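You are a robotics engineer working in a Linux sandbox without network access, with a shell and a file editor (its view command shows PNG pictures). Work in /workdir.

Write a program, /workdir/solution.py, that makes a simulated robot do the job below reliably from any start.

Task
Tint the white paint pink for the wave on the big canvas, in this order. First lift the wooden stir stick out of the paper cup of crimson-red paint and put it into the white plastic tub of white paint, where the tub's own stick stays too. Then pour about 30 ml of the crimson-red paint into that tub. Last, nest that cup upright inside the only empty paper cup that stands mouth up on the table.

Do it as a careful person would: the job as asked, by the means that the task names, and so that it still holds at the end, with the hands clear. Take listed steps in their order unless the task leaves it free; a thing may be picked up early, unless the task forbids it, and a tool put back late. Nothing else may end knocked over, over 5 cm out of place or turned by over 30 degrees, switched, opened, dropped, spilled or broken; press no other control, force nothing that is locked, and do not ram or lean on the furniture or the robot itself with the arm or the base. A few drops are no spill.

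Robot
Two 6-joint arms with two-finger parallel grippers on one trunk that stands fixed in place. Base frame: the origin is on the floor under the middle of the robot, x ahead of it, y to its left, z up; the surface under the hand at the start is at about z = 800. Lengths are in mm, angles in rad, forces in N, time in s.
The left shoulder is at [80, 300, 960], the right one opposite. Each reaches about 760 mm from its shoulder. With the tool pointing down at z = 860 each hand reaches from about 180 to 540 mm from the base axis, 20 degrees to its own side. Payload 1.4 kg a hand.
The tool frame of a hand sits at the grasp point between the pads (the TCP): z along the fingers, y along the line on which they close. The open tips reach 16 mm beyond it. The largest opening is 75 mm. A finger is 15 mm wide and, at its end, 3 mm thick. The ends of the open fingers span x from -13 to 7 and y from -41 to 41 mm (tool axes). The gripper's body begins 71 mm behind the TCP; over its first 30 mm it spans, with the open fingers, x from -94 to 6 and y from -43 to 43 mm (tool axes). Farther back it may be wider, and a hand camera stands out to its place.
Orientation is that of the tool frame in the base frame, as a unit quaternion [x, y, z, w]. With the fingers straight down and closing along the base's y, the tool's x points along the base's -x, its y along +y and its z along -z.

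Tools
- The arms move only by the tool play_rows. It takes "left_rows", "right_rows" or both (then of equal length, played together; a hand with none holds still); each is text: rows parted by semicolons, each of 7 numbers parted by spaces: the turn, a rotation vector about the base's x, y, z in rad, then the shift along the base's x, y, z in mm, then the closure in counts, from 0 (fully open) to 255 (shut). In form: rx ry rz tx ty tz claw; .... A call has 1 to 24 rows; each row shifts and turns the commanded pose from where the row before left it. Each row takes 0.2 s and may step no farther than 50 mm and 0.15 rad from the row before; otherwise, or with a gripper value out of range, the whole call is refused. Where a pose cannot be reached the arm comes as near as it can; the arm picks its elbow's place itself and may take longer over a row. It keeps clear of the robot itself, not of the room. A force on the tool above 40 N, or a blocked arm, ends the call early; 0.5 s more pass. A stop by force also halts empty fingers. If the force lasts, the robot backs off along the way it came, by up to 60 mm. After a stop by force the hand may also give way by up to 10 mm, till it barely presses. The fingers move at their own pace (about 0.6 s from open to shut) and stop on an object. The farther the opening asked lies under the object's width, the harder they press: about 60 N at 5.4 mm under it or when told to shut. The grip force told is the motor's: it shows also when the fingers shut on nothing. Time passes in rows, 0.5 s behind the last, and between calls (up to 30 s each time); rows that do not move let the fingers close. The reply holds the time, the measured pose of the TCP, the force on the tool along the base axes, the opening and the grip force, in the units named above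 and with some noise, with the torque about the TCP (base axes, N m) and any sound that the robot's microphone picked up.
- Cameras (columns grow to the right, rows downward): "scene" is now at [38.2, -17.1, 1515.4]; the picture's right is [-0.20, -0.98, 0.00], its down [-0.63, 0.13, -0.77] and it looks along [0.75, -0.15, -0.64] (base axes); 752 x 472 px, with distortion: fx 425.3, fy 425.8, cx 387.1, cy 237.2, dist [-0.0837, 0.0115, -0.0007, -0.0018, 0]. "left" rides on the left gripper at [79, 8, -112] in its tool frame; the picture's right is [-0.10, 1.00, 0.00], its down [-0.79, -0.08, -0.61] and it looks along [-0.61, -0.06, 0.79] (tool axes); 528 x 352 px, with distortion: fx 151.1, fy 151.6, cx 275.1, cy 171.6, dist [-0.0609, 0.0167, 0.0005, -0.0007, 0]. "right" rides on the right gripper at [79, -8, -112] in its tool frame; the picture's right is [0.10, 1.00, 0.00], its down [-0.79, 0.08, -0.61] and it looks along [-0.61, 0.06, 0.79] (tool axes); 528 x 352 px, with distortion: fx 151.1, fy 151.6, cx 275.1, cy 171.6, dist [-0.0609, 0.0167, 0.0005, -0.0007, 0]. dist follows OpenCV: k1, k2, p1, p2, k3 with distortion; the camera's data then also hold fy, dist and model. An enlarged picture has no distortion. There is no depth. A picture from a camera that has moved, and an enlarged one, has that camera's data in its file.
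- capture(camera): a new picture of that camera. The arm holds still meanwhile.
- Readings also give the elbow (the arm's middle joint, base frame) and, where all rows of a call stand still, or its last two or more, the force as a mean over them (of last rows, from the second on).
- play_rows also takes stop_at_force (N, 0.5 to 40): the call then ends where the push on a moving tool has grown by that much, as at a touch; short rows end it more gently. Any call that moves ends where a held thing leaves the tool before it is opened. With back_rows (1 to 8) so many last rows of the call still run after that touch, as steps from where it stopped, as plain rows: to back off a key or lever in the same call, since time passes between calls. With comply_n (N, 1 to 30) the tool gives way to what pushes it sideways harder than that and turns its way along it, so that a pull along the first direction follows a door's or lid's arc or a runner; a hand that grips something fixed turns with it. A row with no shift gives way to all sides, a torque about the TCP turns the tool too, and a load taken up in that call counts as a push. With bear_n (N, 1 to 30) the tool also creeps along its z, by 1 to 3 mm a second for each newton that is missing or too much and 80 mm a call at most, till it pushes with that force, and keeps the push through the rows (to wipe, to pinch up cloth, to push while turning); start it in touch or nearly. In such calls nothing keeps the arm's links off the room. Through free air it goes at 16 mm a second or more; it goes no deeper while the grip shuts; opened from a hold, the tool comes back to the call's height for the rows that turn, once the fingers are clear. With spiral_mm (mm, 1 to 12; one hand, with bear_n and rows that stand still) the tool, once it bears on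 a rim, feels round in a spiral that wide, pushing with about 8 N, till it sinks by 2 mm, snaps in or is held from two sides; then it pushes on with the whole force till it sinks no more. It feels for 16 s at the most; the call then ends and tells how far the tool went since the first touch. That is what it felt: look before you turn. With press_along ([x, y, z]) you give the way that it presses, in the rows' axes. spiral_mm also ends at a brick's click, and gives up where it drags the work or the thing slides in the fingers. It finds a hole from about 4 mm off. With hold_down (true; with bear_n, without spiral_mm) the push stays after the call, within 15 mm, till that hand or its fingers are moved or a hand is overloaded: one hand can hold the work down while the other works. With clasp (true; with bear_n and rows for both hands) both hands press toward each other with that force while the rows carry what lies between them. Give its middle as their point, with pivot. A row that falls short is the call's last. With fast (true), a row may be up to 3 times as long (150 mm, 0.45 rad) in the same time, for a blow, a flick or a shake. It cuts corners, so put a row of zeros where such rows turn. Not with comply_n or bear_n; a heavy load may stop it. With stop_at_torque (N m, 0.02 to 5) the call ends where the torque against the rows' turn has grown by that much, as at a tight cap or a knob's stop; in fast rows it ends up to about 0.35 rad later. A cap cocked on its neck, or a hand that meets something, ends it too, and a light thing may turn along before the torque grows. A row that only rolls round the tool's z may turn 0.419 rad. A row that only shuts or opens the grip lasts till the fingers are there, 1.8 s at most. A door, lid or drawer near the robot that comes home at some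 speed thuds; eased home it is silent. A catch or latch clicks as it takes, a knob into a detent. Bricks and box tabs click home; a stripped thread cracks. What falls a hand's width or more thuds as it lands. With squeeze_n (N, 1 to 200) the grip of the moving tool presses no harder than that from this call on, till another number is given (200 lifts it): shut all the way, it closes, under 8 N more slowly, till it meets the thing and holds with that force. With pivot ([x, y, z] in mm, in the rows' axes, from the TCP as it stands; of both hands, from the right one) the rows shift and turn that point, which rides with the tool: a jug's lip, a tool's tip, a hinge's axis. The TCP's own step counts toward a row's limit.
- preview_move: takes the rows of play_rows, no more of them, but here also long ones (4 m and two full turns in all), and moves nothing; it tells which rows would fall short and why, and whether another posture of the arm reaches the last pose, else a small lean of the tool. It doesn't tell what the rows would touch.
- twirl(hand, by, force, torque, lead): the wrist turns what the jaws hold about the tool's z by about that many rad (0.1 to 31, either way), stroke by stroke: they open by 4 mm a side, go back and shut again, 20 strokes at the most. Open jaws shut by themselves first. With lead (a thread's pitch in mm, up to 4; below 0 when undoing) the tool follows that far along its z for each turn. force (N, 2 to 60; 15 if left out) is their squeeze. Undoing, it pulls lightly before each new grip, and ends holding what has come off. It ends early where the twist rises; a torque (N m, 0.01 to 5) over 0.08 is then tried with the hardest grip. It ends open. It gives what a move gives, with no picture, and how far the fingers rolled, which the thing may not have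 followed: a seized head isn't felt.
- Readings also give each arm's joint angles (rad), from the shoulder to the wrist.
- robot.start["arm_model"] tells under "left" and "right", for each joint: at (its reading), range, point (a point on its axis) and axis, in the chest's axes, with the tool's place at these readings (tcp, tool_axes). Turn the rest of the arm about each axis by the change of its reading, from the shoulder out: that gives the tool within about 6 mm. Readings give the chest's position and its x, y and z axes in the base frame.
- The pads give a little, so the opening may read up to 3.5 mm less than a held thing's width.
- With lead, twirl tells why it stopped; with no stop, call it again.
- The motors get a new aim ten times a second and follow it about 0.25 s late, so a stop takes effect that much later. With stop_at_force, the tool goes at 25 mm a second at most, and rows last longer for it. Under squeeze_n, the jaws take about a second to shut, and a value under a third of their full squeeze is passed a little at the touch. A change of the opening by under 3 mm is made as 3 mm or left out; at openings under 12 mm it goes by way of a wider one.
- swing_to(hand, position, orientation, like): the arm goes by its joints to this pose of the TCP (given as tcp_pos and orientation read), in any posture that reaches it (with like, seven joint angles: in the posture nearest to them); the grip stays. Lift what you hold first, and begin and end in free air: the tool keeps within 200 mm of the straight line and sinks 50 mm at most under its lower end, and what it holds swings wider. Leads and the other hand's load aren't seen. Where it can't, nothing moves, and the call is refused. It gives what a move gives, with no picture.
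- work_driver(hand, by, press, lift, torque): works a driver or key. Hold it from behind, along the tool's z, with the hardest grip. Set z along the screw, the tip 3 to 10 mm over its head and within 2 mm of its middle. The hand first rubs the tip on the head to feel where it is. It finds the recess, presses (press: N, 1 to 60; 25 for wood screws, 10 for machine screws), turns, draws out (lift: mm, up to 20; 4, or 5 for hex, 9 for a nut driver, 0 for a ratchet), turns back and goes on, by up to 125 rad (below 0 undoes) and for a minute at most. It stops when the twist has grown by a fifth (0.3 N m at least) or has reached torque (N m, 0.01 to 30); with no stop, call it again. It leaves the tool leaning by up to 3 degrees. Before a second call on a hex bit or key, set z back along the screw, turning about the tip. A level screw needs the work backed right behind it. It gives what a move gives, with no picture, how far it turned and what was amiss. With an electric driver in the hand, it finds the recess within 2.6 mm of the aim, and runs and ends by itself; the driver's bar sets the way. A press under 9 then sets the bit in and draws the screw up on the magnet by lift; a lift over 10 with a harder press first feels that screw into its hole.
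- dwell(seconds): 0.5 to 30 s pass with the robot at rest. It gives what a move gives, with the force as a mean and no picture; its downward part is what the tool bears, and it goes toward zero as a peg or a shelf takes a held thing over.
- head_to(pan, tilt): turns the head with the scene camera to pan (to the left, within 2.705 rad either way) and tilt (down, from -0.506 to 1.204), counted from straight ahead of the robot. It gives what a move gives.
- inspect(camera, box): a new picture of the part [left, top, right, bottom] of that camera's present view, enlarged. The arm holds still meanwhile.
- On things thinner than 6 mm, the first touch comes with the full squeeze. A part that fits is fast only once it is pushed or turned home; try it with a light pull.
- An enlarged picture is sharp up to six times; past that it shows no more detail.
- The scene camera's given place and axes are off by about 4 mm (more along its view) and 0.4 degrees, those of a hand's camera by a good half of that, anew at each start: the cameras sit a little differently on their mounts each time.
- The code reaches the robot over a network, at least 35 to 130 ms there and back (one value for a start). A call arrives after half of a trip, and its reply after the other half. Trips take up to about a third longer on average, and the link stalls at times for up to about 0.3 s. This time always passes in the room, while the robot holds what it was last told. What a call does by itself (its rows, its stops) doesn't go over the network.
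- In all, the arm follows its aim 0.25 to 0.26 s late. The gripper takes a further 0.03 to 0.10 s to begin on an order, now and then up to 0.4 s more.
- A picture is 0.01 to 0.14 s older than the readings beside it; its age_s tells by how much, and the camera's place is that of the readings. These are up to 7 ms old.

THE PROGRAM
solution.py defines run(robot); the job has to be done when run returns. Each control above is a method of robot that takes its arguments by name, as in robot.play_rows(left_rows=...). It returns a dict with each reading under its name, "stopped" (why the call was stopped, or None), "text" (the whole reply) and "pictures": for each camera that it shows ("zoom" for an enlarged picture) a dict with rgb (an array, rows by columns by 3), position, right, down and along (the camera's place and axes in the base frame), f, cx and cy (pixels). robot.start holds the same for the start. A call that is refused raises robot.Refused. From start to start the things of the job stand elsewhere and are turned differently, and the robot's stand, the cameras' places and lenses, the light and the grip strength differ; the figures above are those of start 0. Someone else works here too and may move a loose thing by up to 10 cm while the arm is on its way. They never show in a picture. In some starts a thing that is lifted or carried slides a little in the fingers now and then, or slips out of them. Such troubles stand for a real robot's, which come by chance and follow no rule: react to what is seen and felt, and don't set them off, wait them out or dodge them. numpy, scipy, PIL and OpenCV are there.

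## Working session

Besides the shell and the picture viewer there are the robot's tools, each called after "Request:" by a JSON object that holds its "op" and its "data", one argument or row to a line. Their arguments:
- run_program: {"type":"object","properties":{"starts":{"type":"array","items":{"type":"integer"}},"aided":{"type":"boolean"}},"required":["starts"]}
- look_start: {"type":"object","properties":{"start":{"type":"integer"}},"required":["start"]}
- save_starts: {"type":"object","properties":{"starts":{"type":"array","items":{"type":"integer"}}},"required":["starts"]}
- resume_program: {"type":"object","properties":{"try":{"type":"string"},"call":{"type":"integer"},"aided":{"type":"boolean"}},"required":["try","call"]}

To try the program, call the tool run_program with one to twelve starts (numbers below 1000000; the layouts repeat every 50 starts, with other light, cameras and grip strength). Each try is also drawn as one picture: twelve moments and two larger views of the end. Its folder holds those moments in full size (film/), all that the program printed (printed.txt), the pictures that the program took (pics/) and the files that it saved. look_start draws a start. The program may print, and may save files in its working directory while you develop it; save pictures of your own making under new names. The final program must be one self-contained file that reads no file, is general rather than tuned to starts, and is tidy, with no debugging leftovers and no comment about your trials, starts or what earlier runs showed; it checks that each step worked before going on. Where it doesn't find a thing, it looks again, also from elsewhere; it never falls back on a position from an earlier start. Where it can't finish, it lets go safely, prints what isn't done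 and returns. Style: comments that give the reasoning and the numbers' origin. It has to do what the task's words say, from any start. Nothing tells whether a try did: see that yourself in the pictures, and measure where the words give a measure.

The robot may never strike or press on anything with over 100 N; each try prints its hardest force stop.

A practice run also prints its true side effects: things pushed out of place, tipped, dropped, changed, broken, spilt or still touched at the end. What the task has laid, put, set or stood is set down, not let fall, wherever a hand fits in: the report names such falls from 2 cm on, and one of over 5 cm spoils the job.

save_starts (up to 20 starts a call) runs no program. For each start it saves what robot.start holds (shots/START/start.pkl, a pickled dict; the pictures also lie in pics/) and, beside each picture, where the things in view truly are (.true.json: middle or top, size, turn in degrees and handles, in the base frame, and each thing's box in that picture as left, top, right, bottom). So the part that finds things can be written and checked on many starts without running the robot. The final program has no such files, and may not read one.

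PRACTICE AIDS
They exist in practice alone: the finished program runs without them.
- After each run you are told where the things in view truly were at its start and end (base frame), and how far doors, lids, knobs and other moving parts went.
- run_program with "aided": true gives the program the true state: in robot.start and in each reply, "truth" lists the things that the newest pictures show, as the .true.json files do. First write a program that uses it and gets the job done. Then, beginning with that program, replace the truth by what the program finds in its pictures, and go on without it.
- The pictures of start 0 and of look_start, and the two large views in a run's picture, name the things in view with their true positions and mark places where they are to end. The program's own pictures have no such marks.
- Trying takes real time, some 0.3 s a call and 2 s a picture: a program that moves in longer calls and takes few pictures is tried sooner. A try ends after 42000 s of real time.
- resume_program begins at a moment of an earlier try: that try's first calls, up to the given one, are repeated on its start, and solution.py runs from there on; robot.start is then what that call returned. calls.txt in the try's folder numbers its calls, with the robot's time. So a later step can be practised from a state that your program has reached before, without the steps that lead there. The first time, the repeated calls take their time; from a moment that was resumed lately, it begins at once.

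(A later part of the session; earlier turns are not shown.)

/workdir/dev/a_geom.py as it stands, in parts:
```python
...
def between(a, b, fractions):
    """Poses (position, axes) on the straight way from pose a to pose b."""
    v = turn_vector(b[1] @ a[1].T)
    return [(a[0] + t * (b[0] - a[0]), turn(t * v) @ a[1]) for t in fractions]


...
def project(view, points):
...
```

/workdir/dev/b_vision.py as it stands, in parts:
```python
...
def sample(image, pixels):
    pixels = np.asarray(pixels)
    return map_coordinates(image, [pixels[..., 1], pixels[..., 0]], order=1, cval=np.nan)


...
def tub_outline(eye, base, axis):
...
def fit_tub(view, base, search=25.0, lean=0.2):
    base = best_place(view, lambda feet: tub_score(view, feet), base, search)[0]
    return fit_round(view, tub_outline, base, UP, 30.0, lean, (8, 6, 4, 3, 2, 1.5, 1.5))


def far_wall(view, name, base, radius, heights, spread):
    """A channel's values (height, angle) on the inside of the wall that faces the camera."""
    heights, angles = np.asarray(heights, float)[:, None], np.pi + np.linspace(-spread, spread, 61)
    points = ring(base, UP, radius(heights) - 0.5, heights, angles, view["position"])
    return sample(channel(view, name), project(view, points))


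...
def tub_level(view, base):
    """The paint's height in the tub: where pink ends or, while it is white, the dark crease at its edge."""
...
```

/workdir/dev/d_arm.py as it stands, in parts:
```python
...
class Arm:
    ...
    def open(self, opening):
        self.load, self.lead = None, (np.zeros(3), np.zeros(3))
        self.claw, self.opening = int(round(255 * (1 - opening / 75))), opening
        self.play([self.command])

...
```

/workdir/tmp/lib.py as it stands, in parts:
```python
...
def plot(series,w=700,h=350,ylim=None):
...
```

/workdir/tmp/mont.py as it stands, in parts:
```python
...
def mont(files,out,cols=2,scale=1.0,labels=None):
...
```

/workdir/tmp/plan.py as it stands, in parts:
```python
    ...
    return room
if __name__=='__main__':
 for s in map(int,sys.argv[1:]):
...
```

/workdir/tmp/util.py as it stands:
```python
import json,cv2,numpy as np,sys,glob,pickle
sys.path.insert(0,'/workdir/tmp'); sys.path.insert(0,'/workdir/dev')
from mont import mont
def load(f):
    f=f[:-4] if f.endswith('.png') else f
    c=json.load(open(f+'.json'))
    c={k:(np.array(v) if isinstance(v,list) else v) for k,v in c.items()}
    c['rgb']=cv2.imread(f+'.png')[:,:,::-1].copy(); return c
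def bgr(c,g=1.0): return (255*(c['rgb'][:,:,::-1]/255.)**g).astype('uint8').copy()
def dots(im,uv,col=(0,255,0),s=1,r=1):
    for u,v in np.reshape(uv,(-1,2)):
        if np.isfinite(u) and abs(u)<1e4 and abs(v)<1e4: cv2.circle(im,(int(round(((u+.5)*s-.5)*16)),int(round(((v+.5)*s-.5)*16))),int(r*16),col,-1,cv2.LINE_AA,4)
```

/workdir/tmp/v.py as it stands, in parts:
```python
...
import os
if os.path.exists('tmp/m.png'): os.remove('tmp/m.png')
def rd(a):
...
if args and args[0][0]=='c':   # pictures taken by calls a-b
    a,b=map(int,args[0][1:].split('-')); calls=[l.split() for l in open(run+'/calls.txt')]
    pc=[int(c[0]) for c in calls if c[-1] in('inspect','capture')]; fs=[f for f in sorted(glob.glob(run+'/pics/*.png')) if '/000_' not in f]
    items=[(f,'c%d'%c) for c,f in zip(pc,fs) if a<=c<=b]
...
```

Request:
{"op": "resume_program", "data": {
  "try": "015_start8",
  "call": 85,
  "aided": true
}}

```text
start 8: the program ran to its end; ended at 151 s after 3 calls; force stops 0; side effects: magenta cup tipped; spilled 64 ml or g; magenta cup is still touched; something was spilt; picture: runs/022_start8/film.png
truly, at the start (base frame, mm): magenta stir stick middle [575.0, -62.0, 867.0], turned 148.0 degrees; white paint tub middle [410.0, -135.0, 854.0], turned 90.0 degrees; magenta paint cup middle [593.0, -73.0, 839.0], turned 90.0 degrees; empty paper cup middle [684.0, 125.0, 839.0], turned -144.0 degrees; white stir stick middle [407.0, -126.0, 861.0], turned 109.0 degrees; upturned paper cup middle [554.0, -178.0, 839.0], turned -50.0 degrees; airbrush middle [422.0, 42.0, 808.0], turned 179.0 degrees; airbrush trigger middle [412.0, 15.0, 811.0], slid to -0.0 (shut 0.0, open 3.0); large wet canvas middle [750.0, -450.0, 893.0], turned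 90.0 degrees; blue stir stick middle [658.0, -18.0, 867.0], turned -173.0 degrees; blue paint cup middle [679.0, -16.0, 839.0], turned 90.0 degrees; upturned paper cup middle [554.0, -722.0, 839.0], turned -50.0 degrees
truly, at the end (base frame, mm): magenta stir stick middle [396.0, -131.0, 863.0], turned 111.0 degrees; white paint tub middle [410.0, -135.0, 854.0], turned 90.0 degrees; magenta paint cup middle [417.0, 356.0, 1085.0], turned -141.0 degrees; empty paper cup middle [684.0, 125.0, 839.0], turned -144.0 degrees; white stir stick middle [410.0, -125.0, 861.0], turned 111.0 degrees; upturned paper cup middle [554.0, -178.0, 839.0], turned -50.0 degrees; large wet canvas middle [750.0, -450.0, 893.0], turned 90.0 degrees; airbrush middle [422.0, 42.0, 808.0], turned 179.0 degrees; upturned paper cup middle [554.0, -722.0, 839.0], turned -50.0 degrees; airbrush trigger middle [412.0, 15.0, 811.0], slid to -0.0 (shut 0.0, open 3.0)
truly, parts that move: airbrush trigger slides from 0 (shut) to 3 (open) mm: -0 at the start, -0 to -0 on the way, -0 at the end
[104]
```

Request:
{"op": "resume_program", "data": {
  "try": "015_start8",
  "call": 101,
  "aided": true
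}}

```text
start 8: the program ran to its end; ended at 186 s after 3 calls; force stops 0; side effects: magenta cup tipped; spilled 43 ml or g; magenta cup is still touched; something was spilt; picture: runs/023_start8/film.png
truly, at the start (base frame, mm): magenta stir stick middle [575.0, -62.0, 867.0], turned 148.0 degrees; white paint tub middle [410.0, -135.0, 854.0], turned 90.0 degrees; magenta paint cup middle [593.0, -73.0, 839.0], turned 90.0 degrees; empty paper cup middle [684.0, 125.0, 839.0], turned -144.0 degrees; white stir stick middle [407.0, -126.0, 861.0], turned 109.0 degrees; upturned paper cup middle [554.0, -178.0, 839.0], turned -50.0 degrees; airbrush middle [422.0, 42.0, 808.0], turned 179.0 degrees; airbrush trigger middle [412.0, 15.0, 811.0], slid to -0.0 (shut 0.0, open 3.0); large wet canvas middle [750.0, -450.0, 893.0], turned 90.0 degrees; blue stir stick middle [658.0, -18.0, 867.0], turned -173.0 degrees; blue paint cup middle [679.0, -16.0, 839.0], turned 90.0 degrees; upturned paper cup middle [554.0, -722.0, 839.0], turned -50.0 degrees
truly, at the end (base frame, mm): magenta stir stick middle [396.0, -131.0, 863.0], turned 111.0 degrees; white paint tub middle [410.0, -135.0, 854.0], turned 90.0 degrees; magenta paint cup middle [421.0, 355.0, 1080.0], turned -136.0 degrees; empty paper cup middle [684.0, 125.0, 839.0], turned -144.0 degrees; white stir stick middle [410.0, -125.0, 861.0], turned 111.0 degrees; upturned paper cup middle [554.0, -178.0, 839.0], turned -50.0 degrees; large wet canvas middle [750.0, -450.0, 893.0], turned 90.0 degrees; airbrush middle [422.0, 42.0, 808.0], turned 179.0 degrees; airbrush trigger middle [412.0, 15.0, 811.0], slid to -0.0 (shut 0.0, open 3.0); upturned paper cup middle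 [554.0, -722.0, 839.0], turned -50.0 degrees
truly, parts that move: airbrush trigger slides from 0 (shut) to 3 (open) mm: -0 at the start, -0 to -0 on the way, -0 at the end
[106]
```

Request:
{"op": "resume_program", "data": {
  "try": "015_start8",
  "call": 68,
  "aided": true
}}

```text
start 8: the simulator could not run this start; take another
```

Request:
{"op": "resume_program", "data": {
  "try": "015_start1",
  "call": 72,
  "aided": true
}}

```text
start 1: the program ran to its end; ended at 117 s after 3 calls; force stops 0; side effects: magenta cup tipped; spilled 78 ml or g; magenta cup is still touched; something was spilt; picture: runs/025_start1/film.png
truly, at the start (base frame, mm): magenta stir stick middle [675.0, -62.0, 867.0], turned 148.0 degrees; white paint tub middle [510.0, -135.0, 854.0], turned 90.0 degrees; magenta paint cup middle [693.0, -73.0, 839.0], turned 90.0 degrees; empty paper cup middle [753.0, 132.0, 839.0], turned -169.0 degrees; white stir stick middle [507.0, -126.0, 861.0], turned 109.0 degrees; upturned paper cup middle [654.0, -178.0, 839.0], turned -50.0 degrees; airbrush middle [522.0, 42.0, 808.0], turned 179.0 degrees; airbrush trigger middle [512.0, 15.0, 811.0], slid to -0.0 (shut 0.0, open 3.0)
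truly, at the end (base frame, mm): magenta stir stick middle [493.0, -130.0, 864.0], turned 109.0 degrees; white paint tub middle [510.0, -135.0, 854.0], turned 90.0 degrees; magenta paint cup middle [446.0, 353.0, 1072.0], turned -125.0 degrees; empty paper cup middle [753.0, 132.0, 839.0], turned -169.0 degrees; white stir stick middle [507.0, -126.0, 861.0], turned 109.0 degrees; airbrush middle [522.0, 42.0, 808.0], turned 179.0 degrees; upturned paper cup middle [654.0, -178.0, 839.0], turned -50.0 degrees; airbrush trigger middle [512.0, 15.0, 811.0], slid to -0.0 (shut 0.0, open 3.0)
truly, parts that move: airbrush trigger slides from 0 (shut) to 3 (open) mm: -0 at the start, -0 to -0 on the way, -0 at the end
[107]
```

Request:
{"op": "resume_program", "data": {
  "try": "015_start1",
  "call": 88,
  "aided": true
}}

```text
start 1: the program ran to its end; ended at 151 s after 3 calls; force stops 0; side effects: magenta cup tipped; spilled 49 ml or g; magenta cup is still touched; something was spilt; picture: runs/026_start1/film.png
truly, at the start (base frame, mm): magenta stir stick middle [675.0, -62.0, 867.0], turned 148.0 degrees; white paint tub middle [510.0, -135.0, 854.0], turned 90.0 degrees; magenta paint cup middle [693.0, -73.0, 839.0], turned 90.0 degrees; empty paper cup middle [753.0, 132.0, 839.0], turned -169.0 degrees; white stir stick middle [507.0, -126.0, 861.0], turned 109.0 degrees; upturned paper cup middle [654.0, -178.0, 839.0], turned -50.0 degrees; airbrush middle [522.0, 42.0, 808.0], turned 179.0 degrees; airbrush trigger middle [512.0, 15.0, 811.0], slid to -0.0 (shut 0.0, open 3.0)
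truly, at the end (base frame, mm): magenta stir stick middle [496.0, -131.0, 863.0], turned 111.0 degrees; white paint tub middle [510.0, -135.0, 854.0], turned 90.0 degrees; magenta paint cup middle [449.0, 354.0, 1052.0], turned -125.0 degrees; empty paper cup middle [753.0, 132.0, 839.0], turned -169.0 degrees; white stir stick middle [510.0, -125.0, 861.0], turned 111.0 degrees; airbrush middle [522.0, 42.0, 808.0], turned 179.0 degrees; airbrush trigger middle [512.0, 15.0, 811.0], slid to -0.0 (shut 0.0, open 3.0); upturned paper cup middle [654.0, -178.0, 839.0], turned -50.0 degrees
truly, parts that move: airbrush trigger slides from 0 (shut) to 3 (open) mm: -0 at the start, -0 to -0 on the way, -0 at the end
[107]
```

```bash
cd /workdir; cat > tmp/tl.py <<'E'
from lib import *
def picof(run,call):
    calls=[l.split() for l in open(run+'/calls.txt')]; pc=[int(c[0]) for c in calls if c[-1] in('inspect','capture')]
    fs=[f for f in sorted(glob.glob(run+'/pics/*.png')) if '/000_' not in f]; return fs[pc.index(call)]
if __name__=='__main__':
  ser=[];s2=[];ims=[]
  for r,c,b in (('015_start8',50,(404,-129)),('015_start8',85,(404,-129)),('015_start8',101,(404,-129)),('015_start1',49,(505,-133)),('015_start1',88,(505,-133))):
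    for cc in (c,c-1,c+1,c-2):
        try: v=load(picof('runs/'+r,cc))
        except ValueError: continue
        base,_,seen=fit_tub(v,np.array([*b,800.]),lean=1e-4)
        if seen>.6: break
    h=np.arange(50,80,.1); red=np.nanmedian(far_wall(v,'pink',base,tub_radius,h,.9),1)
    g=np.stack(np.meshgrid(np.arange(5,35.),np.arange(-30,0.),[65.]),-1).reshape(-1,3)
    col=np.array([np.median(sample(v['rgb'][:,:,k].astype(float),project(v,base+g))) for k in range(3)])
    rim=np.array([np.median(sample(v['rgb'][:,:,k].astype(float),project(v,tub_outline(v['position'],base,UP)[0][0]))) for k in range(3)])
    print(r,cc,base,round(seen,2),round(tub_level(v,base),1),col,rim,(col/rim).round(3))
    ser.append((h,red)); s2.append((h,np.nanmedian(far_wall(v,'light',base,tub_radius,h,.9),1))); ims.append(bgr(v)[60:400,180:580])
  mont(ims[:4]+[plot(ser,400,340),plot([(h,l-l[-1]) for h,l in s2],400,340),ims[4]],'tmp/m.png',4,1,list('abcdefg'))
E
python3 tmp/tl.py
```

```text
015_start8 50 [ 406.67 -130.14  795.11] 0.79 63.7 [195.88 188.28 180.07] [201.66 193.66 184.42] [0.97 0.97 0.98]
015_start8 85 [ 406.59 -130.09  795.27] 0.79 66.3 [190.24 145.2  163.27] [198.3  190.83 180.72] [0.96 0.76 0.9 ]
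015_start8 101 [ 406.53 -130.08  795.43] 0.79 67.9 [193.98 135.88 162.25] [200.31 193.14 182.9 ] [0.97 0.7  0.89]
015_start1 48 [ 505.97 -137.88  799.82] 0.79 63.7 [184.83 181.32 187.78] [194.49 190.74 195.82] [0.95 0.95 0.96]
015_start1 88 [ 505.85 -137.82  799.96] 0.78 67.4 [179.48 130.78 170.01] [186.24 183.06 188.67] [0.96 0.71 0.9 ]
```

View /workdir/tmp/m.png

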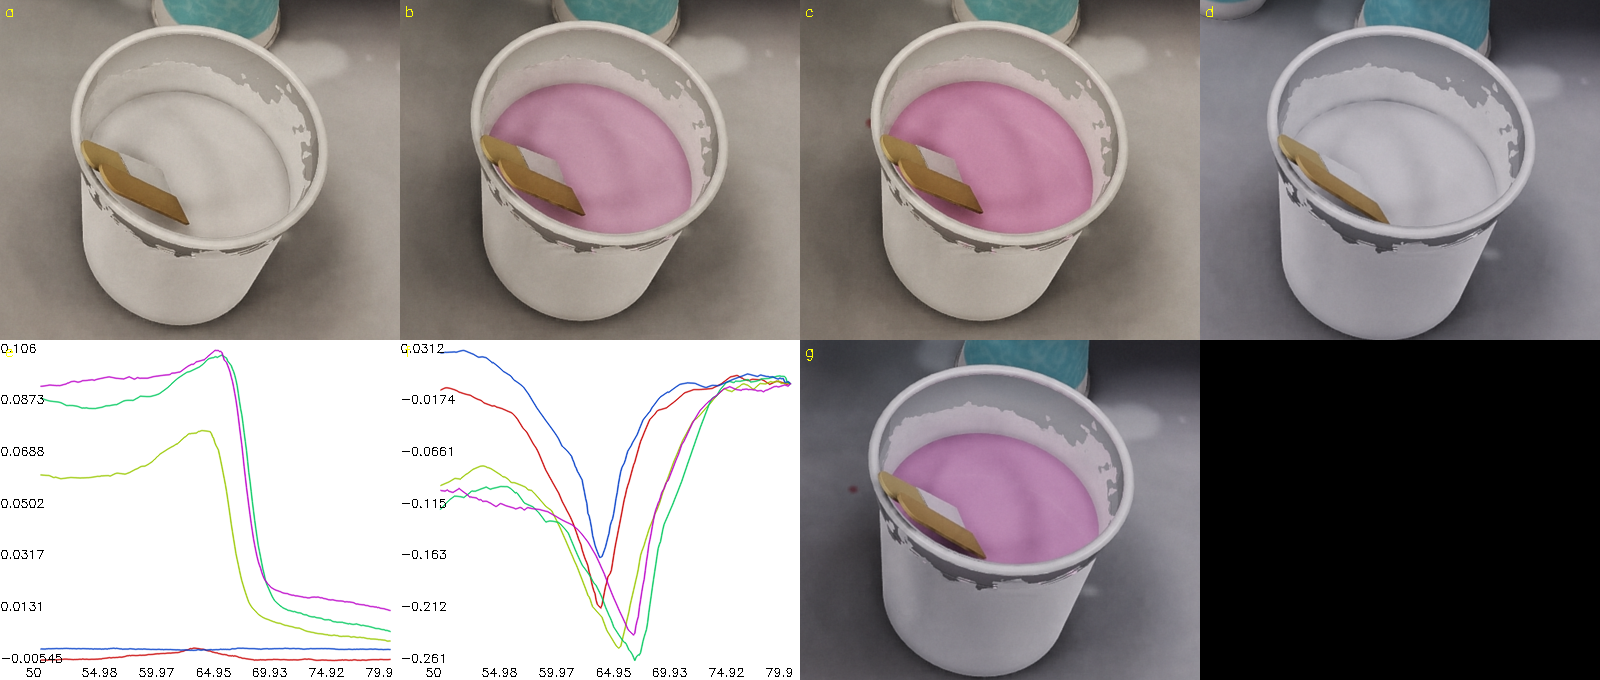

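```bash
cd /workdir && ls && cat mk.sh && wc -l dev/*.py && cat dev/a_geom.py dev/b_vision.py
```

```text
dev
mk.sh
pics
runs
shots
solution.py
start0
tmp
cd /workdir; cat dev/a_geom.py dev/b_vision.py dev/c_space.py dev/d_arm.py dev/e_plan.py dev/f_job.py $1 > solution.py; python3 -c "import ast;ast.parse(open('solution.py').read())"; wc -l solution.py
  179 dev/a_geom.py
   37 dev/arm0.py
  415 dev/b_vision.py
  118 dev/c_space.py
  219 dev/d_arm.py
   19 dev/dbg.py
   36 dev/e1.py
  170 dev/e_plan.py
  323 dev/f_job.py
   48 dev/kin.py
   60 dev/p1.py
   44 dev/p2.py
   37 dev/p3.py
   28 dev/p4.py
   24 dev/p5.py
   82 dev/z_dbg.py
 1839 total
from functools import partial

import cv2
import numpy as np
from scipy.ndimage import gaussian_filter1d, map_coordinates, maximum_filter1d
from scipy.spatial.transform import Rotation

rad = np.radians
UP = np.array([0.0, 0.0, 1.0])

# Sizes of the things in mm, measured in enlarged pictures.
TABLE = 800.0
CUP_H, CUP_R0, CUP_FLARE = 78.0, 25.4, 0.125    # wall radius = CUP_R0 + CUP_FLARE * height
CUP_FLOOR = 4.5
CUP_WIDTH = 70.0                                # between the fingers, before it gives
CUP_BAND = (15.6, 60.1)                         # heights of the teal band's edges
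CUP_BEAD = (35.6, 76.3)                         # radius and height of the rolled rim's middle
NESTED = 29.0                                   # how far one cup stands out of another
TUB_H, TUB_R0, TUB_FLARE = 108.0, 44.0, 0.098
TUB_BEAD = (57.3, 106.0)
STICK_L, STICK_W = 150.0, 15.0
# A stick at rest has its foot in the pot's far corner and lies on the rim: the foot's place along
# its lean, the foot's height, the slope and the length that shows bare from any side.
STICK_IN_CUP, STICK_IN_TUB = (-22.0, 5.6, rad(55), 55.0), (-39.7, 4.4, rad(49), 32.0)
# A finger's inner and outer outline as its camera sees them, in tool axes at the full opening.
FINGER_EDGES = (((-11.2, 37.5, 10), (-38.5, 37.5, -30), 1), ((6, 41.1, 12), (6, 42.9, 2), -1))
CANVAS_SIZE = (487.0, 615.0)                    # as seen from the head, with its near side
CANVAS_TOP = TABLE + 108.0                      # a 30 mm frame on upturned cups
OVERHEAD = TABLE + 142.0                        # the sticks' tops, at 130, are the tallest things
CLUTTER_TOP = TABLE + 32.0                      # the airbrush, the tallest thing that lies flat

MAP_STEP = 3.0                                  # the table as a map: cell (i, j) lies at MAP[i, j]
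MAP = np.stack(np.meshgrid(np.arange(150, 1300, MAP_STEP), np.arange(-900, 700, MAP_STEP), [0.0], indexing="ij"), -1)[:, :, 0]


# ---------------------------------------------------------------- geometry

def unit(v):
    v = np.asarray(v, float)
    return v / np.linalg.norm(v, axis=-1, keepdims=True)


def turn(vector):
    return Rotation.from_rotvec(vector).as_matrix()


def turn_vector(matrix):
    return Rotation.from_matrix(matrix).as_rotvec()


def turn_onto(a, b):
    """The least turn that takes direction a to direction b."""
    axis = np.cross(a, b)
    sine = np.linalg.norm(axis)
    return turn(axis / max(sine, 1e-12) * np.arctan2(sine, np.dot(a, b)))


def heading(angle):
    angle = np.asarray(angle, float)
    return np.stack([np.cos(angle), np.sin(angle), 0 * angle], -1)


def bearing(v):
    return np.arctan2(v[..., 1], v[..., 0])


def tool_axes(azimuth, pitch):
    """Fingers toward azimuth, dipped by pitch, closing level, the camera below them."""
    z = heading(azimuth) * np.cos(pitch) - UP * np.sin(pitch)
    y = heading(azimuth + np.pi / 2)
    return np.column_stack([np.cross(y, z), y, z])


def tilting(azimuth, angle):
    """The turn that leans an upright thing's top toward azimuth."""
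    return turn(angle * heading(azimuth + np.pi / 2))


def between(a, b, fractions):
    """Poses (position, axes) on the straight way from pose a to pose b."""
    v = turn_vector(b[1] @ a[1].T)
    return [(a[0] + t * (b[0] - a[0]), turn(t * v) @ a[1]) for t in fractions]


def shifted(pose, by):
    return pose[0] + by, pose[1]


def turned(pose, matrix, pivot):
    return pivot + matrix @ (pose[0] - pivot), matrix @ pose[1]


def to_rectangle(points, middle, azimuth, size):
    """How far points lie beside a level rectangle; negative inside it."""
    d = points - middle
    return np.maximum(np.abs(d @ heading(azimuth)) - size[0] / 2, np.abs(d @ heading(azimuth + np.pi / 2)) - size[1] / 2)


def project(view, points):
    d = np.asarray(points, float) - view["position"]
    depth = np.maximum(d @ view["along"], 1e-3)
    x, y = d @ view["right"] / depth, d @ view["down"] / depth
    if "dist" in view:
        k1, k2, p1, p2, k3 = view["dist"]
        r2 = np.minimum(x * x + y * y, 6.0)     # the lens formula holds only inside the picture
        s = 1 + r2 * (k1 + r2 * (k2 + r2 * k3))
        x, y = (x * s + 2 * p1 * x * y + p2 * (r2 + 2 * x * x),
                y * s + 2 * p2 * x * y + p1 * (r2 + 2 * y * y))
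    return np.stack([view["cx"] + view["f"] * x, view["cy"] + view.get("fy", view["f"]) * y], -1)


def rays(view, pixels):
    pixels = np.asarray(pixels, float)
    lens = np.array([[view["f"], 0, view["cx"]], [0, view.get("fy", view["f"]), view["cy"]], [0, 0, 1]])
    xy = cv2.undistortPoints(pixels.reshape(-1, 1, 2), lens, np.asarray(view.get("dist", np.zeros(5)), float))
    xy = xy.reshape(pixels.shape)
    return unit(view["along"] + xy[..., :1] * view["right"] + xy[..., 1:] * view["down"])


def on_level(view, pixels, z):
    d = rays(view, pixels)
    return view["position"] + d * ((z - view["position"][2]) / d[..., 2:])


class Kinematics:
    """Closed-form joint angles of one arm: a swivel, three parallel hinges, wrist yaw and roll."""

    def __init__(self, start, side):
        model = start["arm_model"][side]
        point = np.array(model["point"]) + start["chest position"]
        tcp = np.array(model["tcp"]) + start["chest position"]
        x, _, z = np.array(model["tool_axes"])
        self.swivel = point[0]
        self.shoulder = np.array([np.linalg.norm((point[1] - point[0])[:2]), point[1][2]])
        self.upper = np.linalg.norm(point[3] - point[1])
        self.fore = np.linalg.norm(point[4] - point[3])
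        # The last two axes cross in the wrist's middle.
        self.wrist = np.array([(point[6] - tcp) @ x, 0.0, (point[5] - tcp) @ z])
        self.link = (point[5] - point[4]) @ z
        fore = point[4] - point[3]
        self.crook = model["at"][1] + model["at"][3] - np.arctan2(np.hypot(*fore[:2]), fore[2])
        self.limits = np.array(model["range"])[[1, 3, 4, 5, 6]]

    def solve(self, poses):
        """Joint angles (pose, joint), and how far the arm could still stretch in mm."""
        p, axes = np.array([q[0] for q in poses]), np.array([q[1] for q in poses])
        w = p + axes @ self.wrist - self.swivel * [1, 1, 0]
        out = heading(bearing(w))
        across = np.cross(UP, out)
        z = axes[:, :, 2]
        dip = np.arctan2((z * out).sum(1), z[:, 2]) % (2 * np.pi)
        yaw = np.arcsin(np.clip((z * across).sum(1), -1, 1))
        flat = unit(across - z * (z * across).sum(1, keepdims=True))
        roll = np.arctan2((flat * axes[:, :, 0]).sum(1), (flat * axes[:, :, 1]).sum(1))
        r = np.hypot(w[:, 0], w[:, 1]) - self.shoulder[0] - self.link * np.sin(dip)
        h = w[:, 2] - self.shoulder[1] - self.link * np.cos(dip)
        span, a, b = np.hypot(r, h), self.upper, self.fore
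        bend = np.arccos(np.clip((span ** 2 - a * a - b * b) / (2 * a * b), -1, 1))
        lean = np.arctan2(r, h) - np.arctan2(b * np.sin(bend), a + b * np.cos(bend))
        elbow = bend + self.crook
        return np.stack([bearing(w), lean, elbow, dip - lean - elbow, np.pi / 2 + yaw, roll], 1), a + b - span

    def slack(self, poses):
        """How far each pose lies inside the arm's range in mm; 0.1 rad to a joint's end counts as 20."""
        q, stretch = self.solve(poses)
        room = np.minimum(q[:, 1:] - self.limits[:, 0], self.limits[:, 1] - q[:, 1:]).min(1)
        return np.minimum(stretch, 200 * room)

    def place(self, q):
        """The pose for six joint angles as solve counts them."""
        out, across = heading(q[0]), heading(q[0] + np.pi / 2)
        dip = q[1] + q[2] + q[3]
        w = self.swivel * [1, 1, 0] + self.shoulder[0] * out + self.shoulder[1] * UP
        for length, angle in ((self.upper, q[1]), (self.fore, q[1] + q[2] - self.crook), (self.link, dip)):
            w = w + length * (np.sin(angle) * out + np.cos(angle) * UP)
        z = np.sin(dip) * out + np.cos(dip) * UP
        axes = np.column_stack([np.cross(across, z), across, z])
        axes = axes @ turn([np.pi / 2 - q[4], 0, 0]) @ turn([0, 0, q[5]])
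        return w - axes @ self.wrist, axes


# ---------------------------------------------------------------- seeing

def channel(view, name):
    """A colour measure of the picture, made once. Ratios don't depend on the light's strength."""
    if "planes" not in view:
        rgb = cv2.GaussianBlur(view["rgb"].astype(np.float32), (0, 0), 0.8)
        # Table, walls and cups are grey or white: what tint they show is the camera's cast.
        pixels = rgb[::4, ::4].reshape(-1, 3)
        grey = pixels[(np.ptp(pixels, axis=1) < 0.3 * pixels.max(1)) & (pixels.max(1) > 50)]
        cast = np.median(grey / grey.mean(1, keepdims=True), 0) if len(grey) > 200 else 1
        view["planes"] = (rgb / cast).transpose(2, 0, 1)
    if name not in view:
        r, g, b = view["planes"]
        total = r + g + b + 30
        view[name] = {"teal": lambda: (g + b - 2 * r) / total,
                      "red": lambda: 2 * (r - np.maximum(g, b)) / total,
                      "pink": lambda: (r - g) / total,
                      "wood": lambda: (np.minimum(r, 1.35 * g) + np.minimum(g, r) - 2 * b) / total,
                      "colour": lambda: np.ptp(view["planes"], axis=0) / total,
                      "green": lambda: np.log(g + 10),
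                      "light": lambda: np.log(total)}[name]()
    return view[name]


def sample(image, pixels):
    pixels = np.asarray(pixels)
    return map_coordinates(image, [pixels[..., 1], pixels[..., 0]], order=1, cval=np.nan)


def in_picture(view, points, border=3):
    pixels = project(view, points)
    return ((pixels >= border) & (pixels < np.array(view["rgb"].shape[1::-1]) - border)).all(-1)


def ring(base, axis, radius, height, angles, toward):
    """Points on a round thing; angle 0 faces the point `toward`."""
    e1 = unit((toward - base) - axis * np.dot(toward - base, axis))
    radius, height, angles = (a[..., None] for a in np.broadcast_arrays(radius, height, angles))
    return base + height * axis + radius * (np.cos(angles) * e1 + np.sin(angles) * np.cross(axis, e1))


def side_angle(base, axis, r0, flare, eye):
    """Where a cone's outline lies, counted round it from the side that faces the eye."""
    height = np.dot(eye - base, axis)
    away = np.linalg.norm(eye - base - height * axis)
    return np.arccos(np.clip((r0 + flare * height) / away, -0.95, 0.95))


def cup_radius(height):
    return CUP_R0 + CUP_FLARE * np.asarray(height)


def tub_radius(height):
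    return TUB_R0 + TUB_FLARE * np.asarray(height)


def fit_edges(view, outline, guess, sigma, reaches):
    """Draws a model onto the picture's edges.

    outline(params) gives curves as (points, direction across the curve, channel, kind, least
    strength); kind is "fall" (the channel drops along that direction), "step" (it changes either
    way) or a bright ridge's half width in mm. Each pass looks `reach` mm to both sides of each curve and solves for the
    params, which sigma ties loosely to the guess. Returns them and the share of the model's
    points in the picture that lie on an edge; that is 0 if most of them are outside the picture.
    """
    guess, sigma = np.asarray(guess, float), np.asarray(sigma, float)
    params = guess.copy()
    for reach in reaches:
        curves = outline(params)
        found, normals, strong, scales = [], [], [], []
        for points, across, name, kind, least in curves:
            pixels = project(view, points)
            scale = view["f"] / max(np.mean((points - view["position"]) @ view["along"]), 20.0)
            n = unit(np.gradient(pixels, axis=0)[:, ::-1] * [1, -1] + 1e-9)
            n *= np.sign(((project(view, points + across) - pixels) * n).sum(1, keepdims=True) + 1e-9)
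            offsets = np.linspace(-1, 1, 61) * max(reach * scale, 1.5)

            def at(more):
                return sample(channel(view, name), pixels[:, None] + (offsets + more)[:, None] * n[:, None])

            if kind not in ("fall", "step"):
                half = max(kind * scale, 1.5)
                response = at(0) + 0.5 * (at(half / 3) + at(-half / 3)) - at(half) - at(-half)
                response = response / 2
            else:
                half = max(0.7 * scale, 1.2)
                response = at(-half) - at(half)
                response = np.abs(response) if kind == "step" else response
            response = np.nan_to_num(response)
            best = (response * (1 - 0.3 * np.linspace(-1, 1, 61) ** 2)).argmax(1)
            found.append(pixels + offsets[best][:, None] * n)
            normals.append(n)
            strong.append(response[np.arange(len(best)), best] > least)
            scales.append(np.full(len(best), scale))
        found, normals, strong, scales = (np.concatenate(a) for a in (found, normals, strong, scales))

        def misses(q):
            pixels = project(view, np.concatenate([c[0] for c in outline(q)]))
            return ((pixels - found) * normals).sum(1) / scales

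        slope = np.stack([(misses(params + d) - misses(params)) / d.sum()
                          for d in np.diag(np.minimum(sigma, 1.0) * 0.01)], 1)
        noise = np.maximum(reach / 6, 0.4 / scales)
        miss, step = misses(params), np.zeros(len(params))
        for widen in (6, 4, 2.5, 1.5, 1, 1):
            weight = strong / (1 + ((miss + slope @ step) / (noise * widen)) ** 2) ** 2 / noise ** 2
            step = np.linalg.solve(slope.T @ (slope * weight[:, None]) + np.diag(sigma ** -2.0),
                                   (guess - params) / sigma ** 2 - slope.T @ (weight * miss))
        params = params + step
    hits = strong & (np.abs(misses(params)) < np.maximum(0.7, 1.0 / scales))
    shown = in_picture(view, np.concatenate([c[0] for c in outline(params)]))
    return params, hits[shown].mean() if shown.mean() > 0.35 else 0.0


def fit_round(view, outline, base, axis, place, lean, reaches):
    """Fits a round thing's foot and axis, known to `place` mm and `lean` rad; also gives the share seen."""
    e1 = unit(np.cross(axis, view["position"] - base))
    e2, middle = np.cross(axis, e1), base + 40 * axis

    def pose(q):
        tilted = unit(axis + q[3] * e1 + q[4] * e2)
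        return middle + q[:3] - 40 * tilted, tilted

    q, seen = fit_edges(view, lambda q: outline(view["position"], *pose(q)), np.zeros(5),
                        np.r_[np.broadcast_to(place, 3), lean, lean], reaches)
    return (*pose(q), seen)


def best_place(view, score, base, search):
    """The foot within `search` mm of base for which score(feet) is highest, the nearer the better."""
    look = unit(base + 40 * UP - view["position"])
    side = unit(np.cross(look, UP))
    steps = np.linspace(-search, search, 25)
    grid = np.stack(np.meshgrid(steps, steps, steps[::6] * 0.7), -1).reshape(-1, 3)
    feet = base + grid @ np.array([side, np.cross(look, side), look])
    scores = score(feet) - 0.1 * ((grid / search) ** 2).mean(1)
    return feet[scores.argmax()], scores.max()


def cup_outline(eye, base, axis):
    low, high = CUP_BAND
    side = side_angle(base, axis, CUP_R0, CUP_FLARE, eye)
    arc, heights = np.linspace(-0.9, 0.9, 36) * side, np.linspace(low + 2, high - 2, 20)
    curves = [(ring(base, axis, cup_radius(h), h, arc, eye), way * axis, "teal", "fall", 0.07)
              for h, way in ((high, 1), (low, -1))]
    for angle in (side, -side):
        points = ring(base, axis, cup_radius(heights), heights, angle, eye)
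        curves.append((points, unit(points - base - heights[:, None] * axis), "teal", "fall", 0.07))
    return curves


def cup_rim(eye, base, axis):
    points = ring(base, axis, *CUP_BEAD, np.linspace(0, 2 * np.pi, 60, endpoint=False), eye)
    return points, unit(points - base - CUP_BEAD[1] * axis), "light", 1.7, 0.03


def band_score(view, feet, axis=UP):
    """For each place of a cup's foot: how well a teal band between two white ones shows there."""
    middle, eye = feet.mean(0), view["position"]
    side = side_angle(middle, axis, CUP_R0, CUP_FLARE, eye)
    angles = np.linspace(-0.8, 0.8, 7) * side

    def teal(radius, heights, angles):
        offsets = ring(middle, axis, radius, heights, angles, eye).reshape(-1, 3) - middle
        values = sample(channel(view, "teal"), project(view, feet[:, None] + offsets))
        return np.clip((np.nan_to_num(values, nan=0.17) - 0.1) / 0.14, 0, 1).mean(1)

    inner, outer = np.array([[20.0], [38.0], [56.0]]), np.array([[5.0], [11.0], [65.0], [70.0]])
    beside = teal(cup_radius(inner) + 5, inner, np.array([side, -side]))
    return teal(cup_radius(inner), inner, angles) - teal(cup_radius(outer), outer, angles) - 0.4 * beside


def fit_cup(view, base, axis=UP, search=25.0, lean=0.2):
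    """The standing cup near base. From low down its rim shows no ridge and is left out."""
    base = best_place(view, lambda feet: band_score(view, feet, axis), base, search)[0]
    from_above = bool(unit(view["position"] - base - CUP_H * axis) @ axis > 0.35)
    return fit_round(view, lambda *pose: cup_outline(*pose) + [cup_rim(*pose)] * from_above,
                     base, axis, 30.0, lean, (8, 6, 4, 3, 2, 1.5, 1.5))


def fit_held_cup(view, base, axis, closing, width):
    """The cup between the fingers, which flatten it to their width along the line of closing."""
    def outline(eye, base, axis):
        arc = np.linspace(-0.85, 0.85, 30) * side_angle(base, axis, CUP_R0, CUP_FLARE, eye)
        foot = ring(base, axis, CUP_R0, 0.0, arc, eye), -axis, "light", "step", 0.05
        y = unit(closing - axis * (closing @ axis))
        return [(points - np.outer((points - base) @ y, y) * max(1 - width / CUP_WIDTH, 0), *rest)
                for points, *rest in cup_outline(eye, base, axis) + [foot]]

    base = best_place(view, lambda feet: band_score(view, feet, axis), base, 15.0)[0]
    return fit_round(view, outline, base, axis, 15.0, 0.3, (10, 8, 6, 4, 3, 2, 1.5, 1.5))


def tub_outline(eye, base, axis):
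    rim = ring(base, axis, *TUB_BEAD, np.linspace(0, 2 * np.pi, 80, endpoint=False), eye)
    side, heights = side_angle(base, axis, TUB_R0, TUB_FLARE, eye), np.linspace(10, 68, 20)
    foot = ring(base, axis, tub_radius(1.0), 2.0, np.linspace(-0.85, 0.85, 30) * side, eye)
    curves = [(rim, unit(rim - base - TUB_BEAD[1] * axis), "light", 3.2, 0.03), (foot, -axis, "light", "fall", 0.04)]
    for angle in (side, -side):
        points = ring(base, axis, tub_radius(heights), heights, angle, eye)
        curves.append((points, unit(points - base - heights[:, None] * axis), "light", "fall", 0.04))
    return curves


def tub_score(view, feet):
    """For each place of the tub's foot: how well its bright rim and body show there."""
    middle, scores = feet.mean(0), []
    for points, across, _, kind, _ in tub_outline(view["position"], middle, UP):
        def light(by):
            return sample(channel(view, "light"), project(view, feet[:, None] + (points + by * across - middle)[::2]))

        contrast = light(-4) - light(4) if kind == "fall" else light(0) - np.maximum(light(-6), light(6))
        scores.append(np.clip(np.nan_to_num(contrast) / 0.15, -0.3, 1).mean(1))
    return np.average(scores, 0, weights=[3, 1, 1, 1])


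def fit_tub(view, base, search=25.0, lean=0.2):
    base = best_place(view, lambda feet: tub_score(view, feet), base, search)[0]
    return fit_round(view, tub_outline, base, UP, 30.0, lean, (8, 6, 4, 3, 2, 1.5, 1.5))


def far_wall(view, name, base, radius, heights, spread):
    """A channel's values (height, angle) on the inside of the wall that faces the camera."""
    heights, angles = np.asarray(heights, float)[:, None], np.pi + np.linspace(-spread, spread, 61)
    points = ring(base, UP, radius(heights) - 0.5, heights, angles, view["position"])
    return sample(channel(view, name), project(view, points))


def cup_level(view, base):
    """The height at which the red paint meets the far wall: the sharpest rise of green.

    The stain above it fades slowly, and the median along the wall passes over glints and sticks.
    """
    heights = np.arange(20, 72, 0.1)
    green = np.nanmedian(far_wall(view, "green", base, cup_radius, heights, 0.55), 1)
    return heights[(gaussian_filter1d(green, 4, order=1) - gaussian_filter1d(green, 25, order=1)).argmax()]


def tub_level(view, base):
    """The paint's height in the tub: where pink ends or, while it is white, the dark crease at its edge."""
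    heights = np.arange(50, 80, 0.1)
    pink, light = (np.nanmedian(far_wall(view, name, base, tub_radius, heights, 0.9), 1) for name in ("pink", "light"))
    if pink[:50].mean() - pink[-50:].mean() > 0.015:
        return heights[gaussian_filter1d(pink, 8, order=1).argmin()]
    return heights[gaussian_filter1d(light, 12, order=2).argmax()]


def content(view, base):
    """What a standing cup holds, from its far wall as deep as that shows: "red", "empty" or "other"."""
    def wall(name, heights):
        return np.nanmedian(far_wall(view, name, base, cup_radius, heights, 0.35))

    deep = [29, 32, 35]
    if max(wall("red", [height]) for height in range(20, 36, 3)) > 0.45:
        return "red"
    clean = wall("colour", deep) < 0.08 and wall("light", deep) > wall("light", [66, 69, 72]) - 0.6
    return "empty" if clean else "other"


def inner_cup(view, base):
    """The foot of a second cup that is seated upright in the one at base, or None."""
    inner, axis, seen = fit_round(view, lambda *pose: [cup_rim(*pose), cup_outline(*pose)[0]],
                                  base + NESTED * UP, UP, 3.0, 0.05, (6, 4, 3, 2, 1.5))
    seated = np.linalg.norm(inner - base - NESTED * UP) < 8 and axis @ UP > np.cos(rad(8))
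    return inner if seen > 0.7 and seated else None


def stick_ends(base, lean, rest):
    """Foot and top of a stick that rests across a pot, leaning toward the azimuth `lean`."""
    out, height, slope, _ = rest
    foot = base + out * heading(lean) + height * UP
    return foot, foot + STICK_L * (heading(lean) * np.cos(slope) + UP * np.sin(slope))


def stick_leans(view, base, rest):
    """The azimuths, the clearest first, toward which a stick's bare top stands out of a pot."""
    leans = rad(np.arange(0, 360, 2.0))
    foot, top = stick_ends(base, leans, rest)
    along = unit(top - foot)
    aside = unit(np.cross(along, top - view["position"]))

    def wood(down, by):
        points = top[:, None] - np.multiply.outer(down, along).transpose(1, 0, 2) + by * aside[:, None]
        return np.nan_to_num(sample(channel(view, "wood"), project(view, points)))

    # Both halves of the bare part have to show, or it is a stick that stands behind the pot.
    down = np.linspace(4, rest[3], 12)
    near = np.max([wood(down, by) for by in (-1.5, 0, 1.5)], 0)
    score = (near - np.maximum(wood(down, -12), wood(down, 12)).clip(0)).reshape(-1, 2, 6).mean(2).min(1)
    score = gaussian_filter1d(score - 0.5 * wood(np.array([-6.0, -10.0]), 0).clip(0).mean(1), 2, mode="wrap")
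    peaks = np.flatnonzero((score == maximum_filter1d(score, 17, mode="wrap")) & (score > 0.07))
    return list(leans[peaks[np.argsort(-score[peaks])]])


def wood_area(view, base):
    """The square mm of bare wood that show over the tub's mouth."""
    steps = np.arange(-80, 81.0)
    grid = np.stack(np.meshgrid(steps, steps, [TUB_H]), -1).reshape(-1, 3)
    wood = sample(channel(view, "wood"), project(view, base + grid[np.hypot(grid[:, 0], grid[:, 1]) < 80]))
    return np.sum(np.nan_to_num(wood) > 0.15)


def fit_stick(view, foot, top, edge, bare, place, lean):
    """A stick seen from its face; `bare` mm of it show from the top down, and its red foot if all.

    Returns its foot, its top and the share of its outline that was seen.
    """
    along = unit(top - foot)
    face = np.cross(along, edge)

    def ends(q):
        up = unit(along + q[3] * edge + q[4] * face)
        return top + q[:3] - STICK_L * up, top + q[:3]

    def outline(q):
        low, high = ends(q)
        up, arc = unit(high - low), np.linspace(-1.0, 1.0, 12)[:, None]
        parts = [(high, up, np.linspace(8, min(bare, 85), 24), "wood")]
        parts += [(low, -up, np.linspace(8, 32, 12), "red")] * (bare >= STICK_L)
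        curves = []
        for end, out, lengths, name in parts:
            curves += [(end - lengths[:, None] * out + way * STICK_W / 2 * edge, way * edge, name, "fall", 0.05)
                       for way in (1, -1)]
            round_end = end + 5.5 * (np.cos(arc) - 1) * out + STICK_W / 2 * np.sin(arc) * edge
            curves.append((round_end, out, name, "fall", 0.05))
        return curves

    q, seen = fit_edges(view, outline, np.zeros(5), np.r_[np.full(3, place), lean, lean], (14, 10, 7, 5, 3, 2, 1.5))
    return (*ends(q), seen)


def finger_shift(view, hand):
    """How far the open fingers appear from their place, in tool axes, and the share seen of them."""
    t = np.linspace(0, 1, 20)[:, None]

    def outline(q):
        return [(hand[0] + (q + (a + t * np.subtract(b, a)) * [1, way, 1]) @ hand[1].T,
                 way * inward * hand[1][:, 1], "light", "fall", 0.2)
                for a, b, inward in FINGER_EDGES for way in (1, -1)]

    return fit_edges(view, outline, np.zeros(3), [2, 2, 2], (5, 4, 3, 2, 1.5))


def top_view(view, name, z):
    """A channel of the picture laid flat on the level z, as a map of the table."""
    return sample(channel(view, name), project(view, MAP + z * UP))


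def cup_guesses(view):
    """Feet of possible cups: each teal patch of the picture, tried as a cup's band."""
    count, _, stats, middles = cv2.connectedComponentsWithStats((channel(view, "teal") > 0.17).astype(np.uint8))
    found = []
    for (_, _, wide, high, area), middle in zip(stats[1:], middles[1:]):
        if area < 25 or max(wide, high) > 90:
            continue
        near = on_level(view, middle, TABLE + 38)
        foot = near + 24 * heading(bearing(near - view["position"])) - 38 * UP
        if 200 < foot[0] < 1100 and abs(foot[1]) < 700:
            steps = np.arange(-36, 37, 4.0)
            feet = foot + np.stack(np.meshgrid(steps, steps, [0.0]), -1).reshape(-1, 3)
            scores = band_score(view, feet)
            found.append((scores.max(), feet[scores.argmax()]))
    guesses = []
    for score, foot in sorted(found, key=lambda f: -f[0]):
        if score > 0.35 and all(np.linalg.norm(foot - other) > 50 for other in guesses):
            guesses.append(foot)
    return guesses


def tub_guess(view):
    """The foot under the best bright ring of the tub's size at the height of its rim."""
    light = np.nan_to_num(top_view(view, "light", TABLE + TUB_BEAD[1])).astype(np.float32)
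    score = 0
    for way in heading(np.linspace(0, 2 * np.pi, 32, endpoint=False)):
        inner, rim, outer = (cv2.warpAffine(light, np.array([[1, 0, -way[1] * r], [0, 1, -way[0] * r]]), light.shape[::-1])
                             for r in (TUB_BEAD[0] + np.array([-6.5, 0, 6.5])) / MAP_STEP)
        score = score + np.clip(rim - np.maximum(inner, outer), -0.05, 0.12)
    return MAP.reshape(-1, 3)[score.argmax()] + TABLE * UP


def find_canvas(view):
    """Middle and azimuth of the rectangle with the best edges round the most colour."""
    light = cv2.GaussianBlur(top_view(view, "light", CANVAS_TOP).astype(np.float32), (0, 0), 1.5)
    edges = np.clip(np.nan_to_num(np.hypot(*np.gradient(light))) / 0.03, 0, 1)[::2, ::2]
    colour = (np.nan_to_num(top_view(view, "colour", CANVAS_TOP)) > 0.25).astype(np.float32)[::2, ::2]
    offsets, best = MAP[:262:2, :262:2] - MAP[130, 130], []
    for azimuth in rad(np.arange(-90, 90, 2)):
        aside = to_rectangle(offsets, 0, azimuth, CANVAS_SIZE)
        score = sum(cv2.filter2D(image, -1, mask / mask.sum(), borderType=cv2.BORDER_CONSTANT)
                    for image, mask in ((edges, np.abs(aside) < 6), (colour, aside < 0)))
        best.append((score.max(), MAP[::2, ::2].reshape(-1, 3)[score.argmax()], azimuth))
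    return max(best, key=lambda b: b[0])[1:]


def clutter_map(view, near):
    """For each cell of the map, the way in mm to the nearest one that is not bare table top.

    Tools, hoses and the floor are less than half as bright as the top round the point `near`.
    """
    light = top_view(view, "light", (TABLE + CLUTTER_TOP) / 2 - 6)
    table = np.nanpercentile(light[np.linalg.norm((MAP - near)[..., :2], axis=-1) < 200], 60)
    bare = np.nan_to_num(light - table, nan=-1) > -0.75
    return cv2.distanceTransform(bare.astype(np.uint8), cv2.DIST_L2, 5) * MAP_STEP


def enlarge(robot, camera, view, point, radius):
    """A new, enlarged picture of the ball round a point; view tells where that camera is."""
    look = unit(point - view["position"])
    rim = project(view, ring(point, look, radius, 0.0, np.linspace(0, 2 * np.pi, 12), point + view["down"]))
    size = np.array(view["rgb"].shape[1::-1])
    low, high = np.clip(rim.min(0), 0, size - 24), np.clip(rim.max(0), 24, size)
    box = [int(v) for v in (*np.minimum(low, high - 24), *np.maximum(high, low + 24))]
    return dict(robot.inspect(camera=camera, box=box)["pictures"]["zoom"])
```

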